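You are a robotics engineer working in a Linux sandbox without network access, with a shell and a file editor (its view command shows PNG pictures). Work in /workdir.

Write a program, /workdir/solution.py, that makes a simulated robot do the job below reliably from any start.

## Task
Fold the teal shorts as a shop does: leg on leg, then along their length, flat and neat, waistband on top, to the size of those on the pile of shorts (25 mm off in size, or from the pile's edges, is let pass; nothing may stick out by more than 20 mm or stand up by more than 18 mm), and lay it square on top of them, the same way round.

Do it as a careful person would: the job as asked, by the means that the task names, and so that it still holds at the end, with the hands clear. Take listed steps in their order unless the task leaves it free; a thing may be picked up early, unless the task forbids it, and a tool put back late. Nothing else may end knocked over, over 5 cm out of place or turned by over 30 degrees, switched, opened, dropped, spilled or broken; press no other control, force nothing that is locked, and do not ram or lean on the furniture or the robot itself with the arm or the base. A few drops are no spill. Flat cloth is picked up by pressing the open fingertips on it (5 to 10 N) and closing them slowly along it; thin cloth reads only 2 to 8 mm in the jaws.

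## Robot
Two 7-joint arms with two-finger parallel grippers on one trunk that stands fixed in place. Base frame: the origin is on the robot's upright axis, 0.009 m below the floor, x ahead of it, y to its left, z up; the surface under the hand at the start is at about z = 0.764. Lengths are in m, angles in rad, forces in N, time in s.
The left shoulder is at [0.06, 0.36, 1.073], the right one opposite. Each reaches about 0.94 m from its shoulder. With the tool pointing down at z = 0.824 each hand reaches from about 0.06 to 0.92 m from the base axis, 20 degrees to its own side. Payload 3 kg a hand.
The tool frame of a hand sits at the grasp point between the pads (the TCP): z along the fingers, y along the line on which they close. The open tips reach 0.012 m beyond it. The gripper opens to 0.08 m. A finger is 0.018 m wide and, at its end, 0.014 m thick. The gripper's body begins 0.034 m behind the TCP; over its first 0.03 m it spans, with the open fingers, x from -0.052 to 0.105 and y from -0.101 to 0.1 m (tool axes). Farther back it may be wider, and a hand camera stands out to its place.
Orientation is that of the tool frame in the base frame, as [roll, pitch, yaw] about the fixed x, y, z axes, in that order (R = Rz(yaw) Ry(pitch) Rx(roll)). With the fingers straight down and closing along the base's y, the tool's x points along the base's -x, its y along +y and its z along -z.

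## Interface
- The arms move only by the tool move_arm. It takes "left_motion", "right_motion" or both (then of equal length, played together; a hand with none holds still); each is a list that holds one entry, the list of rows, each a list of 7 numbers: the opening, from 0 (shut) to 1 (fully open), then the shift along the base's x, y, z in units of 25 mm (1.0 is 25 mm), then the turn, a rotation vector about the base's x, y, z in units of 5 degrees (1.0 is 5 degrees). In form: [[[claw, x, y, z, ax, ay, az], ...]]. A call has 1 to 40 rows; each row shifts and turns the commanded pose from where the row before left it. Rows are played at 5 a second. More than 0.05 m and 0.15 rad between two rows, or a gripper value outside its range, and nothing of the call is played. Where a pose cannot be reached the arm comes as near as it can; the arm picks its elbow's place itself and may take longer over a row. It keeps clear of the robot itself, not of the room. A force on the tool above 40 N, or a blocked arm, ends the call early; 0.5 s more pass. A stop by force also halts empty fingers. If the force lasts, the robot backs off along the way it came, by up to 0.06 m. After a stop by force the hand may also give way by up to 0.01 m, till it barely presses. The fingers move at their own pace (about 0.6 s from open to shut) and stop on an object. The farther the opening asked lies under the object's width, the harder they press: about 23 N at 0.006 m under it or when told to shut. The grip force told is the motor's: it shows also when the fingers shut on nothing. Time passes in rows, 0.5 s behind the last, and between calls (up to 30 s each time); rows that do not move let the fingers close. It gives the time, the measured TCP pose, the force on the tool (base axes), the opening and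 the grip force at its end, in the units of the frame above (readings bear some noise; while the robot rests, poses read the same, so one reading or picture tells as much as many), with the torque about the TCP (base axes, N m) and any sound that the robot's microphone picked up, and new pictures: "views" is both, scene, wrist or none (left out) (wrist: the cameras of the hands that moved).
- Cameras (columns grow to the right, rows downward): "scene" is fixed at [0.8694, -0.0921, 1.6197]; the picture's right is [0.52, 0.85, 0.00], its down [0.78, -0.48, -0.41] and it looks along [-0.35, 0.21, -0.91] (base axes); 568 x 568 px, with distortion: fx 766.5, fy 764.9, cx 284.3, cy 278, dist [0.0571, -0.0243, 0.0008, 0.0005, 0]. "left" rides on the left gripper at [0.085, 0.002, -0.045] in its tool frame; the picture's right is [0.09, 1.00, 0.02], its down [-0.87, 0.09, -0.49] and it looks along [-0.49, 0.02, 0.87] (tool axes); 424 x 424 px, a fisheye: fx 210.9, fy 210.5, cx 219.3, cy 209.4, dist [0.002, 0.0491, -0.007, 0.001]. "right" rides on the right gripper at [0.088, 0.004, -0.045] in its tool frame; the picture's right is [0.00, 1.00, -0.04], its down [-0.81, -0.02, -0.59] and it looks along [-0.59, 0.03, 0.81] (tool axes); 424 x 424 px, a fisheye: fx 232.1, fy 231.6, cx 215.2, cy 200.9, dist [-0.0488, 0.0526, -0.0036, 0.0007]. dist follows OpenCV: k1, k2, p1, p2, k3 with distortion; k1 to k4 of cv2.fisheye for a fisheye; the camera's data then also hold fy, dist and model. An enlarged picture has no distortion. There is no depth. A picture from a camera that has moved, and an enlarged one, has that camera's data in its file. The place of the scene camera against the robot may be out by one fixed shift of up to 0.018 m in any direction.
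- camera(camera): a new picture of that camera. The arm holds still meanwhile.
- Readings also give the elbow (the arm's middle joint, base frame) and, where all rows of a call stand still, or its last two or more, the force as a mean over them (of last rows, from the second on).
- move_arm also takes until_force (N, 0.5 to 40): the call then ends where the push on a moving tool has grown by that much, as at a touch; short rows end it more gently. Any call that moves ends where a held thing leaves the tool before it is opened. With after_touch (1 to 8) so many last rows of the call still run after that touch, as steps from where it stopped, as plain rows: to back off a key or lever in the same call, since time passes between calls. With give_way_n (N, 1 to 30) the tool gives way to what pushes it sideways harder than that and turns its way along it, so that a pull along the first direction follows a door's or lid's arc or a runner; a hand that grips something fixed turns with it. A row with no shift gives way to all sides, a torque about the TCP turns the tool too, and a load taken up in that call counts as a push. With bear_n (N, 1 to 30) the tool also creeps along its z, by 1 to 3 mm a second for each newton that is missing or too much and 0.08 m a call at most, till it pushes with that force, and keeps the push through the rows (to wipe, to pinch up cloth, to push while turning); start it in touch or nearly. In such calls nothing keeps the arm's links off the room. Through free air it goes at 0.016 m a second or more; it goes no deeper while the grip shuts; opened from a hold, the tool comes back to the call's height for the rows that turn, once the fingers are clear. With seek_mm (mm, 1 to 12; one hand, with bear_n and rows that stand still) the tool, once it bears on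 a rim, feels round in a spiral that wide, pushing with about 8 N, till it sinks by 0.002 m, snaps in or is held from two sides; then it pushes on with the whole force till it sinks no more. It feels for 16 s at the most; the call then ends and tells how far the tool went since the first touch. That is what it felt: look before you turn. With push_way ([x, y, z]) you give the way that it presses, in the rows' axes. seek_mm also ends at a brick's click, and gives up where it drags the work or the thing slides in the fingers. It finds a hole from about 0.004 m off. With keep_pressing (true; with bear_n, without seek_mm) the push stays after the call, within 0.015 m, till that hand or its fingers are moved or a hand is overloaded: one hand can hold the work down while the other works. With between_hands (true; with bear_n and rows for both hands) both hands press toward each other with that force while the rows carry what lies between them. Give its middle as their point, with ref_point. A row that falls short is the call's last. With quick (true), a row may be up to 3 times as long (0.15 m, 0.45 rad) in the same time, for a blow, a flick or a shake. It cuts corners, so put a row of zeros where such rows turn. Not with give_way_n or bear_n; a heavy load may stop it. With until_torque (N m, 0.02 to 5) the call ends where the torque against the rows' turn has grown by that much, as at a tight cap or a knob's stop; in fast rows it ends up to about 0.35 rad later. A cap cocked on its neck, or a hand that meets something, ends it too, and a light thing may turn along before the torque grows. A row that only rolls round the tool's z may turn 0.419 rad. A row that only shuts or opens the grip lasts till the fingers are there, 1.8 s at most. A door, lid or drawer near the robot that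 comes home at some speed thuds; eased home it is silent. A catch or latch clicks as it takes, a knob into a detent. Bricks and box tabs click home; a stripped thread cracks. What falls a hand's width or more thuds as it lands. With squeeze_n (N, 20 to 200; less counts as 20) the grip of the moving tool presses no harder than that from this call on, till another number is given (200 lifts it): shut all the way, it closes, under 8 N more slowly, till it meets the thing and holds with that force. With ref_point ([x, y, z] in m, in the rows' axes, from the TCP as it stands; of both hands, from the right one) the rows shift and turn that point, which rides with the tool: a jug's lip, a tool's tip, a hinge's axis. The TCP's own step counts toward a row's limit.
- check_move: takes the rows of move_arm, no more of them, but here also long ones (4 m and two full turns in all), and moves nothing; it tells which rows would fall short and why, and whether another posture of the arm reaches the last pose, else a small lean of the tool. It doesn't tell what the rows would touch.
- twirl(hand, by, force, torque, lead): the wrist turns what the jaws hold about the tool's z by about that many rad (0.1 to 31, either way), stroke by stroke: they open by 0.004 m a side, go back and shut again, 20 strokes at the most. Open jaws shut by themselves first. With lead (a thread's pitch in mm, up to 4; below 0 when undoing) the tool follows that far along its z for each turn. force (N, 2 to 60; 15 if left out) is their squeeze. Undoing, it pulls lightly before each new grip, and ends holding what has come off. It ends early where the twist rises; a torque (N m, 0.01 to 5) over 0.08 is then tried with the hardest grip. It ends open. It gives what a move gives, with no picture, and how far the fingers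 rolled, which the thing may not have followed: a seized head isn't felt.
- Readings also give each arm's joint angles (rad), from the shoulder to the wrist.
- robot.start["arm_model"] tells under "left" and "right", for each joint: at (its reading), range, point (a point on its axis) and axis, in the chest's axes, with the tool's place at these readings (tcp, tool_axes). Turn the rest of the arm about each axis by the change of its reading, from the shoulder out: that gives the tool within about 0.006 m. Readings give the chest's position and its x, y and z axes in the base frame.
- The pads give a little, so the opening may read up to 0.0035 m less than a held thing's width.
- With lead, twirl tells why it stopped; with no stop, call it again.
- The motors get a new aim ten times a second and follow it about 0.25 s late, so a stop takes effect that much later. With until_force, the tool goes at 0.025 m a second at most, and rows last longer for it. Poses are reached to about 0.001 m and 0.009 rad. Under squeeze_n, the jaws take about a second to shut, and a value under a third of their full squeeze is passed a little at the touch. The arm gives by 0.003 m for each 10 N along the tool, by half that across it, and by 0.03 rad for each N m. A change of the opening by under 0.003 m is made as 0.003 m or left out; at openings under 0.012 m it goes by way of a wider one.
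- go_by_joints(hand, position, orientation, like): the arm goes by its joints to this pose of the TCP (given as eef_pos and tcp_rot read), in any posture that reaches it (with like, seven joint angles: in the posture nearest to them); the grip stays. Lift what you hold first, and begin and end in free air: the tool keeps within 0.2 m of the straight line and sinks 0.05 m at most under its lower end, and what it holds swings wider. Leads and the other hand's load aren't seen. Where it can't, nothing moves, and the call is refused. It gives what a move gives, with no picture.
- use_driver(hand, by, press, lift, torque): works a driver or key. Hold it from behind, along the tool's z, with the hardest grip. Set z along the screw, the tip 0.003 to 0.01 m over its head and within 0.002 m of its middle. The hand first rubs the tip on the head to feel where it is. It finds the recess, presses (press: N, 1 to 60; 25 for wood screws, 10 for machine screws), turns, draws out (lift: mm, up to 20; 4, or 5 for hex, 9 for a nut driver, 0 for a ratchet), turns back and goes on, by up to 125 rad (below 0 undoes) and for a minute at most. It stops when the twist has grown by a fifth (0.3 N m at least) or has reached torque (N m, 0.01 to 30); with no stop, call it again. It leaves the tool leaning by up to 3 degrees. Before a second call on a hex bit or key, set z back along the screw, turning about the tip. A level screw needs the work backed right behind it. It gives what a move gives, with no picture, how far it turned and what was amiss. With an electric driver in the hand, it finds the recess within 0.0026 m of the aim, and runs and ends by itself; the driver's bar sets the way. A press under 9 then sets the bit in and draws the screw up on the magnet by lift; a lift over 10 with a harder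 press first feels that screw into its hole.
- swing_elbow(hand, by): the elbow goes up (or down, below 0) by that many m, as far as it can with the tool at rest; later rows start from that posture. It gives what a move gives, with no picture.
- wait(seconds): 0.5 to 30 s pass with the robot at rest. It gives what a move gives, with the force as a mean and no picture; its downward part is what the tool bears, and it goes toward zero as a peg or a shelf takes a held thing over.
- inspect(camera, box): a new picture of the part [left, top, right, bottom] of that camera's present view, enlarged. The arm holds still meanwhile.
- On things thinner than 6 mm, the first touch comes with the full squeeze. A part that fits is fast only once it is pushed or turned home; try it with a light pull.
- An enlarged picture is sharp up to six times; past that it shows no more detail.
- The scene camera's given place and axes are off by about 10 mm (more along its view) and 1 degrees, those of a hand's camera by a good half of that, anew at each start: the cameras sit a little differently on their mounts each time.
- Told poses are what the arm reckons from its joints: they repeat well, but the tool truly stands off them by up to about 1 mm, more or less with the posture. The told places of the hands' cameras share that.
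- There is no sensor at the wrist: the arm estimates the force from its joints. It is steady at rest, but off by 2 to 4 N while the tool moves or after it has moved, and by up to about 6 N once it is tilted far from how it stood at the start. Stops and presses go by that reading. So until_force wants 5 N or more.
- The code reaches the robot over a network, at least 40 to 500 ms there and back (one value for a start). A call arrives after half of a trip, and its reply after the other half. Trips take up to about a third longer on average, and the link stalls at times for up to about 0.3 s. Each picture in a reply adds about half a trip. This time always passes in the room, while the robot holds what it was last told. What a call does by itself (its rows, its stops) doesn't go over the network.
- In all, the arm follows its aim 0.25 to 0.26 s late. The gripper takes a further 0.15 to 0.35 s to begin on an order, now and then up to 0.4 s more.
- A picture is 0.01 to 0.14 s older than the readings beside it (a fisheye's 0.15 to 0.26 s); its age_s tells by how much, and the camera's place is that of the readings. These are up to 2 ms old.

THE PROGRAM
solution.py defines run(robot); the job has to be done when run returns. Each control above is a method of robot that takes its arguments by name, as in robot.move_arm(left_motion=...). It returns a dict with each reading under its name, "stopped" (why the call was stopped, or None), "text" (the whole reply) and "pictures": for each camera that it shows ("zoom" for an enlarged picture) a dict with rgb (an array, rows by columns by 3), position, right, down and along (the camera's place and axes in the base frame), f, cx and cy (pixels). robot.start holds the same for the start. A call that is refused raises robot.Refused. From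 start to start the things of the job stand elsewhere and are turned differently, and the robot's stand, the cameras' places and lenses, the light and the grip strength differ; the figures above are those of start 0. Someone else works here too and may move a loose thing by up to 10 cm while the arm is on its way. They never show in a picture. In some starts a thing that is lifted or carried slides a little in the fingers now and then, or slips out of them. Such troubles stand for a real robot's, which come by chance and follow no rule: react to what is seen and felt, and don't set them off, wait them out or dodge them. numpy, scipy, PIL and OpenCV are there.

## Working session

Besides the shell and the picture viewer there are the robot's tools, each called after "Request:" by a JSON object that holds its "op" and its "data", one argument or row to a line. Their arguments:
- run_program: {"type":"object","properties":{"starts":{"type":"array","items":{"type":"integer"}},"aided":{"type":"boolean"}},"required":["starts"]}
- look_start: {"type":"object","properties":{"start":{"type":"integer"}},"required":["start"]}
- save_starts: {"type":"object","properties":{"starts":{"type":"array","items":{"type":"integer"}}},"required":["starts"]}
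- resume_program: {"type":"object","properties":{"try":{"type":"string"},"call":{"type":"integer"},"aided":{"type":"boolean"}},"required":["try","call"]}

Start 0 reads:
t: 0.0
left_eef_pos: [0.6052, 0.2264, 1.0916]
left_tcp_rot: [-3.141, -0.002, -3.142]
left_contact_force: [0.0, 0.0, 0.0]
left_moment: [0.0, 0.0, 0.0]
left_width: 0.0799
left_gripper_force: 0.1
left_joint angles: [0.164, 0.026, 0.077, 1.983, -0.002, 1.134, 0.243]
left_elbow: [0.148, 0.3391, 1.3868]
right_eef_pos: [0.5246, -0.225, 1.1328]
right_tcp_rot: [-3.142, 0.002, 3.14]
right_contact_force: [0.0, 0.0, 0.0]
right_moment: [0.0, 0.0, 0.0]
right_width: 0.0799
right_gripper_force: 0.1
right_joint angles: [0.141, -0.236, 0.131, 2.168, 0.033, 1.204, 0.258]
right_elbow: [0.0641, -0.3491, 1.3991]
chest position: [0.0002, -0.0001, 1.0731]
chest axes: [[1.0, 0.0001, 0.0], [-0.0001, 1.0, 0.0], [0.0, 0.0, 1.0]]
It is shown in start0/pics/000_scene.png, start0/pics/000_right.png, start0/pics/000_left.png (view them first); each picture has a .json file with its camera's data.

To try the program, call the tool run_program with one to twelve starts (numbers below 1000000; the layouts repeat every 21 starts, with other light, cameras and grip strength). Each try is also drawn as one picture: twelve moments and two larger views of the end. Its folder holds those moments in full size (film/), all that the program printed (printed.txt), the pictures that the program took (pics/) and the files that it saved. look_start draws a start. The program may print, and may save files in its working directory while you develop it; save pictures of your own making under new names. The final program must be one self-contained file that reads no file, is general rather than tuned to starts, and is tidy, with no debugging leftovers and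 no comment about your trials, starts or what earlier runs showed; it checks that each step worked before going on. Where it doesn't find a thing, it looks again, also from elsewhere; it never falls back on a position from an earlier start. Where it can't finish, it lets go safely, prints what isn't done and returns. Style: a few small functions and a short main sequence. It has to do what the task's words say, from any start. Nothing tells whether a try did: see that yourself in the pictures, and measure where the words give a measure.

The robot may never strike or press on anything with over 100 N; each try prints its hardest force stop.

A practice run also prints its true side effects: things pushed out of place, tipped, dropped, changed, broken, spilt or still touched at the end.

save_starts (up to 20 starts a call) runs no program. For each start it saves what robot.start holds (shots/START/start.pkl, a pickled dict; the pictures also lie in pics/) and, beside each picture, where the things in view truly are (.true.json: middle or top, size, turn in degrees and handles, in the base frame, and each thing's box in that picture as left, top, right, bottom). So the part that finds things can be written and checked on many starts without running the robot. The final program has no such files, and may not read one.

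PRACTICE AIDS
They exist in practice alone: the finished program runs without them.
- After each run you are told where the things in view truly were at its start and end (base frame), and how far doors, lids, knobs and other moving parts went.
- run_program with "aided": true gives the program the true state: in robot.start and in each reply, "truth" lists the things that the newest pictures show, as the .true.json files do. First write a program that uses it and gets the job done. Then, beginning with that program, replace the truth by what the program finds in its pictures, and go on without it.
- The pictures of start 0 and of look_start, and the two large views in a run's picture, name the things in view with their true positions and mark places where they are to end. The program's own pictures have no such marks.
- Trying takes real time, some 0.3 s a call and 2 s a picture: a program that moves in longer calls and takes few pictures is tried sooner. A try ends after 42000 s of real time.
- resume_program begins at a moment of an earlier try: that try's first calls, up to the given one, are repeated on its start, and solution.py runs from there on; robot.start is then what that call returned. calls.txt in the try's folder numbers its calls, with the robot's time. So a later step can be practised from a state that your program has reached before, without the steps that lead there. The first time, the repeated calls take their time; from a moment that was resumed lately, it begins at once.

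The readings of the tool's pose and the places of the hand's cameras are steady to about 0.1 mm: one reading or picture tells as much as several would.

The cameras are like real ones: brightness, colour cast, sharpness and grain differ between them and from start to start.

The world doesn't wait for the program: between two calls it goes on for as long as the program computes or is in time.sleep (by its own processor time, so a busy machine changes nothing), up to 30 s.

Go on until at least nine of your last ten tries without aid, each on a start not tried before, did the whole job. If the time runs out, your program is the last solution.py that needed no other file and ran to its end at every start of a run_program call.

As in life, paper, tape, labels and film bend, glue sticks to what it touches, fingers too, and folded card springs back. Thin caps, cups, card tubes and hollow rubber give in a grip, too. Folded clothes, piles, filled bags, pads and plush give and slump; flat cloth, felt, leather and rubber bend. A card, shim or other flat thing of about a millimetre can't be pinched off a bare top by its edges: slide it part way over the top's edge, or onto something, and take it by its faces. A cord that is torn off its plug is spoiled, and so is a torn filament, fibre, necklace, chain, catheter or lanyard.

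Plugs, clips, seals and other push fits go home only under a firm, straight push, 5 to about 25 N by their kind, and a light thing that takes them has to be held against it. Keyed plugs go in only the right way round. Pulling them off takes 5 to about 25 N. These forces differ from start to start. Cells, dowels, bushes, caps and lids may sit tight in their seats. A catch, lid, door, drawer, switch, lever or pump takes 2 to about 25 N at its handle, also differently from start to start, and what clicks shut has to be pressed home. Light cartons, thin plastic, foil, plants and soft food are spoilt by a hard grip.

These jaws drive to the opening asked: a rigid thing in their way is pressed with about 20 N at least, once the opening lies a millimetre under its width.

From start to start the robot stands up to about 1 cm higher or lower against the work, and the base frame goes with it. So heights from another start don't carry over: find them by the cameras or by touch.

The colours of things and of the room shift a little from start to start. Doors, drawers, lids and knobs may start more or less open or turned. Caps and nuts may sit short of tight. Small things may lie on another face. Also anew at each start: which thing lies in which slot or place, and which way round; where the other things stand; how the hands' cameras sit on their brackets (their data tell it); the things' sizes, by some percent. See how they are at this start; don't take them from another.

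```bash
cd /workdir; ls -laR . | head -50; cat start0/pics/*.json; nproc; free -g; python3 -c "import cv2, scipy, numpy, sys; print(cv2.__version__, scipy.__version__, numpy.__version__, sys.version)"; pip list 2>/dev/null
```

```text
.:
total 16
drwxr-xr-x  4 agent agent 4096 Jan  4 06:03 .
drwxr-xr-x 22 root  root  4096 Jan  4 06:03 ..
drwxr-xr-x  2 agent agent 4096 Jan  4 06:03 pics
drwxr-xr-x  3 agent agent 4096 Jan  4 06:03 start0

./pics:
total 8
drwxr-xr-x 2 agent agent 4096 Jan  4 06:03 .
drwxr-xr-x 4 agent agent 4096 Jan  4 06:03 ..

./start0:
total 12
drwxr-xr-x 3 agent agent 4096 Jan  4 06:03 .
drwxr-xr-x 4 agent agent 4096 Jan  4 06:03 ..
drwxr-xr-x 2 agent agent 4096 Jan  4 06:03 pics

./start0/pics:
total 856
drwxr-xr-x 2 agent agent   4096 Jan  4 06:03 .
drwxr-xr-x 3 agent agent   4096 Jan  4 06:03 ..
-rw-r--r-- 1 agent agent    269 Jan  1  1970 000_left.json
-rw-r--r-- 1 agent agent 240262 Jan  1  1970 000_left.png
-rw-r--r-- 1 agent agent    276 Jan  1  1970 000_right.json
-rw-r--r-- 1 agent agent 259812 Jan  1  1970 000_right.png
-rw-r--r-- 1 agent agent    275 Jan  1  1970 000_scene.json
-rw-r--r-- 1 agent agent 349259 Jan  1  1970 000_scene.png
{"position": [0.5198, 0.2284, 1.1389], "right": [-0.0869, 0.996, -0.0213], "down": [0.8686, 0.0863, 0.488], "along": [0.4879, 0.024, -0.8726], "f": 210.9, "cx": 219.3, "cy": 209.4, "fy": 210.5, "dist": [0.002, 0.0491, -0.007, 0.001], "model": "fisheye", "age_s": 0.229}{"position": [0.4362, -0.2203, 1.177], "right": [-0.0014, 0.9993, 0.0366], "down": [0.8073, -0.0204, 0.5898], "along": [0.5901, 0.0304, -0.8068], "f": 232.1, "cx": 215.2, "cy": 200.9, "fy": 231.6, "dist": [-0.0488, 0.0526, -0.0036, 0.0007], "model": "fisheye", "age_s": 0.229}{"position": [0.8694, -0.0921, 1.6197], "right": [0.5229, 0.8524, 0.0],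 "down": [0.7777, -0.4771, -0.4094], "along": [-0.349, 0.2141, -0.9124], "f": 766.5, "cx": 284.3, "cy": 278.0, "fy": 764.9, "dist": [0.0571, -0.0243, 0.0008, 0.0005, 0], "model": "radial", "age_s": 0.062}2
               total        used        free      shared  buff/cache   available
Mem:               3           0           3           0           0           3
Swap:              0           0           0
4.12.0 1.16.1 2.3.5 3.13.15 (main, Aug  5 2026, 12:25:43) [GCC 15.3.0]
```

View /workdir/start0/pics/000_scene.png

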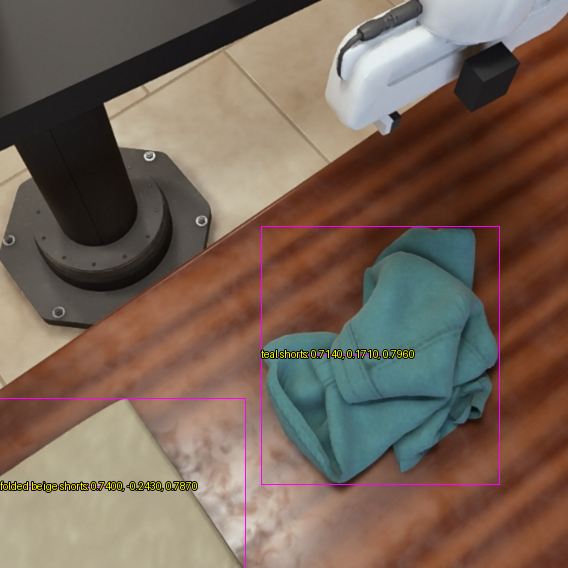

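View /workdir/start0/pics/000_right.png

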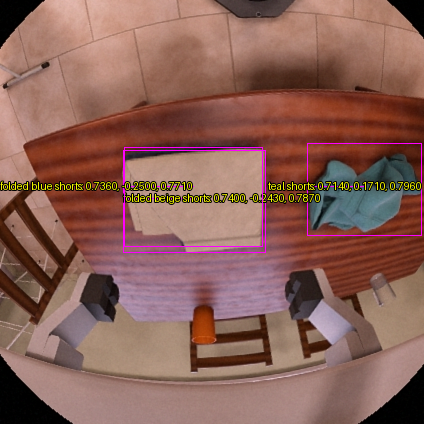

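View /workdir/start0/pics/000_left.png

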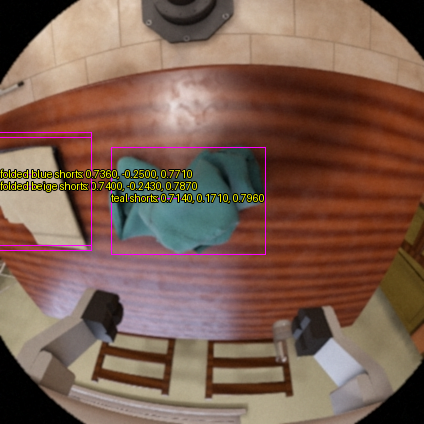

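Request:
{"op": "save_starts", "data": {
  "starts": [0,1,2,3,4,5,6,7,8,9,10,11,12,13,14,15,16,17,18,19]
}}

```text
shots/0: start.pkl, pics/000_scene.true.json, pics/000_right.true.json, pics/000_left.true.json
shots/1: start.pkl, pics/000_scene.true.json, pics/000_right.true.json, pics/000_left.true.json
shots/2: start.pkl, pics/000_scene.true.json, pics/000_right.true.json, pics/000_left.true.json
shots/3: start.pkl, pics/000_scene.true.json, pics/000_right.true.json, pics/000_left.true.json
shots/4: start.pkl, pics/000_scene.true.json, pics/000_right.true.json, pics/000_left.true.json
shots/5: start.pkl, pics/000_scene.true.json, pics/000_right.true.json, pics/000_left.true.json
shots/6: start.pkl, pics/000_scene.true.json, pics/000_right.true.json, pics/000_left.true.json
shots/7: start.pkl, pics/000_scene.true.json, pics/000_right.true.json, pics/000_left.true.json
shots/8: start.pkl, pics/000_scene.true.json, pics/000_right.true.json, pics/000_left.true.json
shots/9: start.pkl, pics/000_scene.true.json, pics/000_right.true.json, pics/000_left.true.json
shots/10: start.pkl, pics/000_scene.true.json, pics/000_right.true.json, pics/000_left.true.json
shots/11: start.pkl, pics/000_scene.true.json, pics/000_right.true.json, pics/000_left.true.json
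shots/12: start.pkl, pics/000_scene.true.json, pics/000_right.true.json, pics/000_left.true.json
shots/13: start.pkl, pics/000_scene.true.json, pics/000_right.true.json, pics/000_left.true.json
shots/14: start.pkl, pics/000_scene.true.json, pics/000_right.true.json, pics/000_left.true.json
shots/15: start.pkl, pics/000_scene.true.json, pics/000_right.true.json, pics/000_left.true.json
shots/16: start.pkl, pics/000_scene.true.json, pics/000_right.true.json, pics/000_left.true.json
shots/17: start.pkl, pics/000_scene.true.json, pics/000_right.true.json, pics/000_left.true.json
shots/18: start.pkl, pics/000_scene.true.json, pics/000_right.true.json, pics/000_left.true.json
shots/19: start.pkl, pics/000_scene.true.json, pics/000_right.true.json, pics/000_left.true.json
```

Request:
{"op": "look_start", "data": {
  "start": 1
}}

```text
t: 0.0
left_eef_pos: [0.5746, 0.2027, 1.1058]
left_tcp_rot: [3.141, 0.0, 3.141]
left_contact_force: [0.0, 0.0, 0.0]
left_moment: [0.0, 0.0, 0.0]
left_width: 0.0799
left_gripper_force: 0.1
left_joint angles: [0.218, -0.052, 0.077, 2.04, 0.005, 1.154, 0.295]
left_elbow: [0.122, 0.3398, 1.3928]
right_eef_pos: [0.5646, -0.224, 1.063]
right_tcp_rot: [-3.141, -0.002, 3.142]
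right_contact_force: [0.0, 0.0, 0.0]
right_moment: [0.0, 0.0, 0.0]
right_width: 0.0799
right_gripper_force: 0.0
right_joint angles: [0.176, -0.065, 0.086, 2.166, 0.007, 1.04, 0.258]
right_elbow: [0.1202, -0.3421, 1.3941]
chest position: [0.0, -0.0, 1.073]
chest axes: [[1.0, 0.0002, 0.0], [-0.0002, 1.0, 0.0], [0.0, 0.0, 1.0]]
pictures: runs/002_start1/pics/000_scene.png, runs/002_start1/pics/000_right.png, runs/002_start1/pics/000_left.png
```

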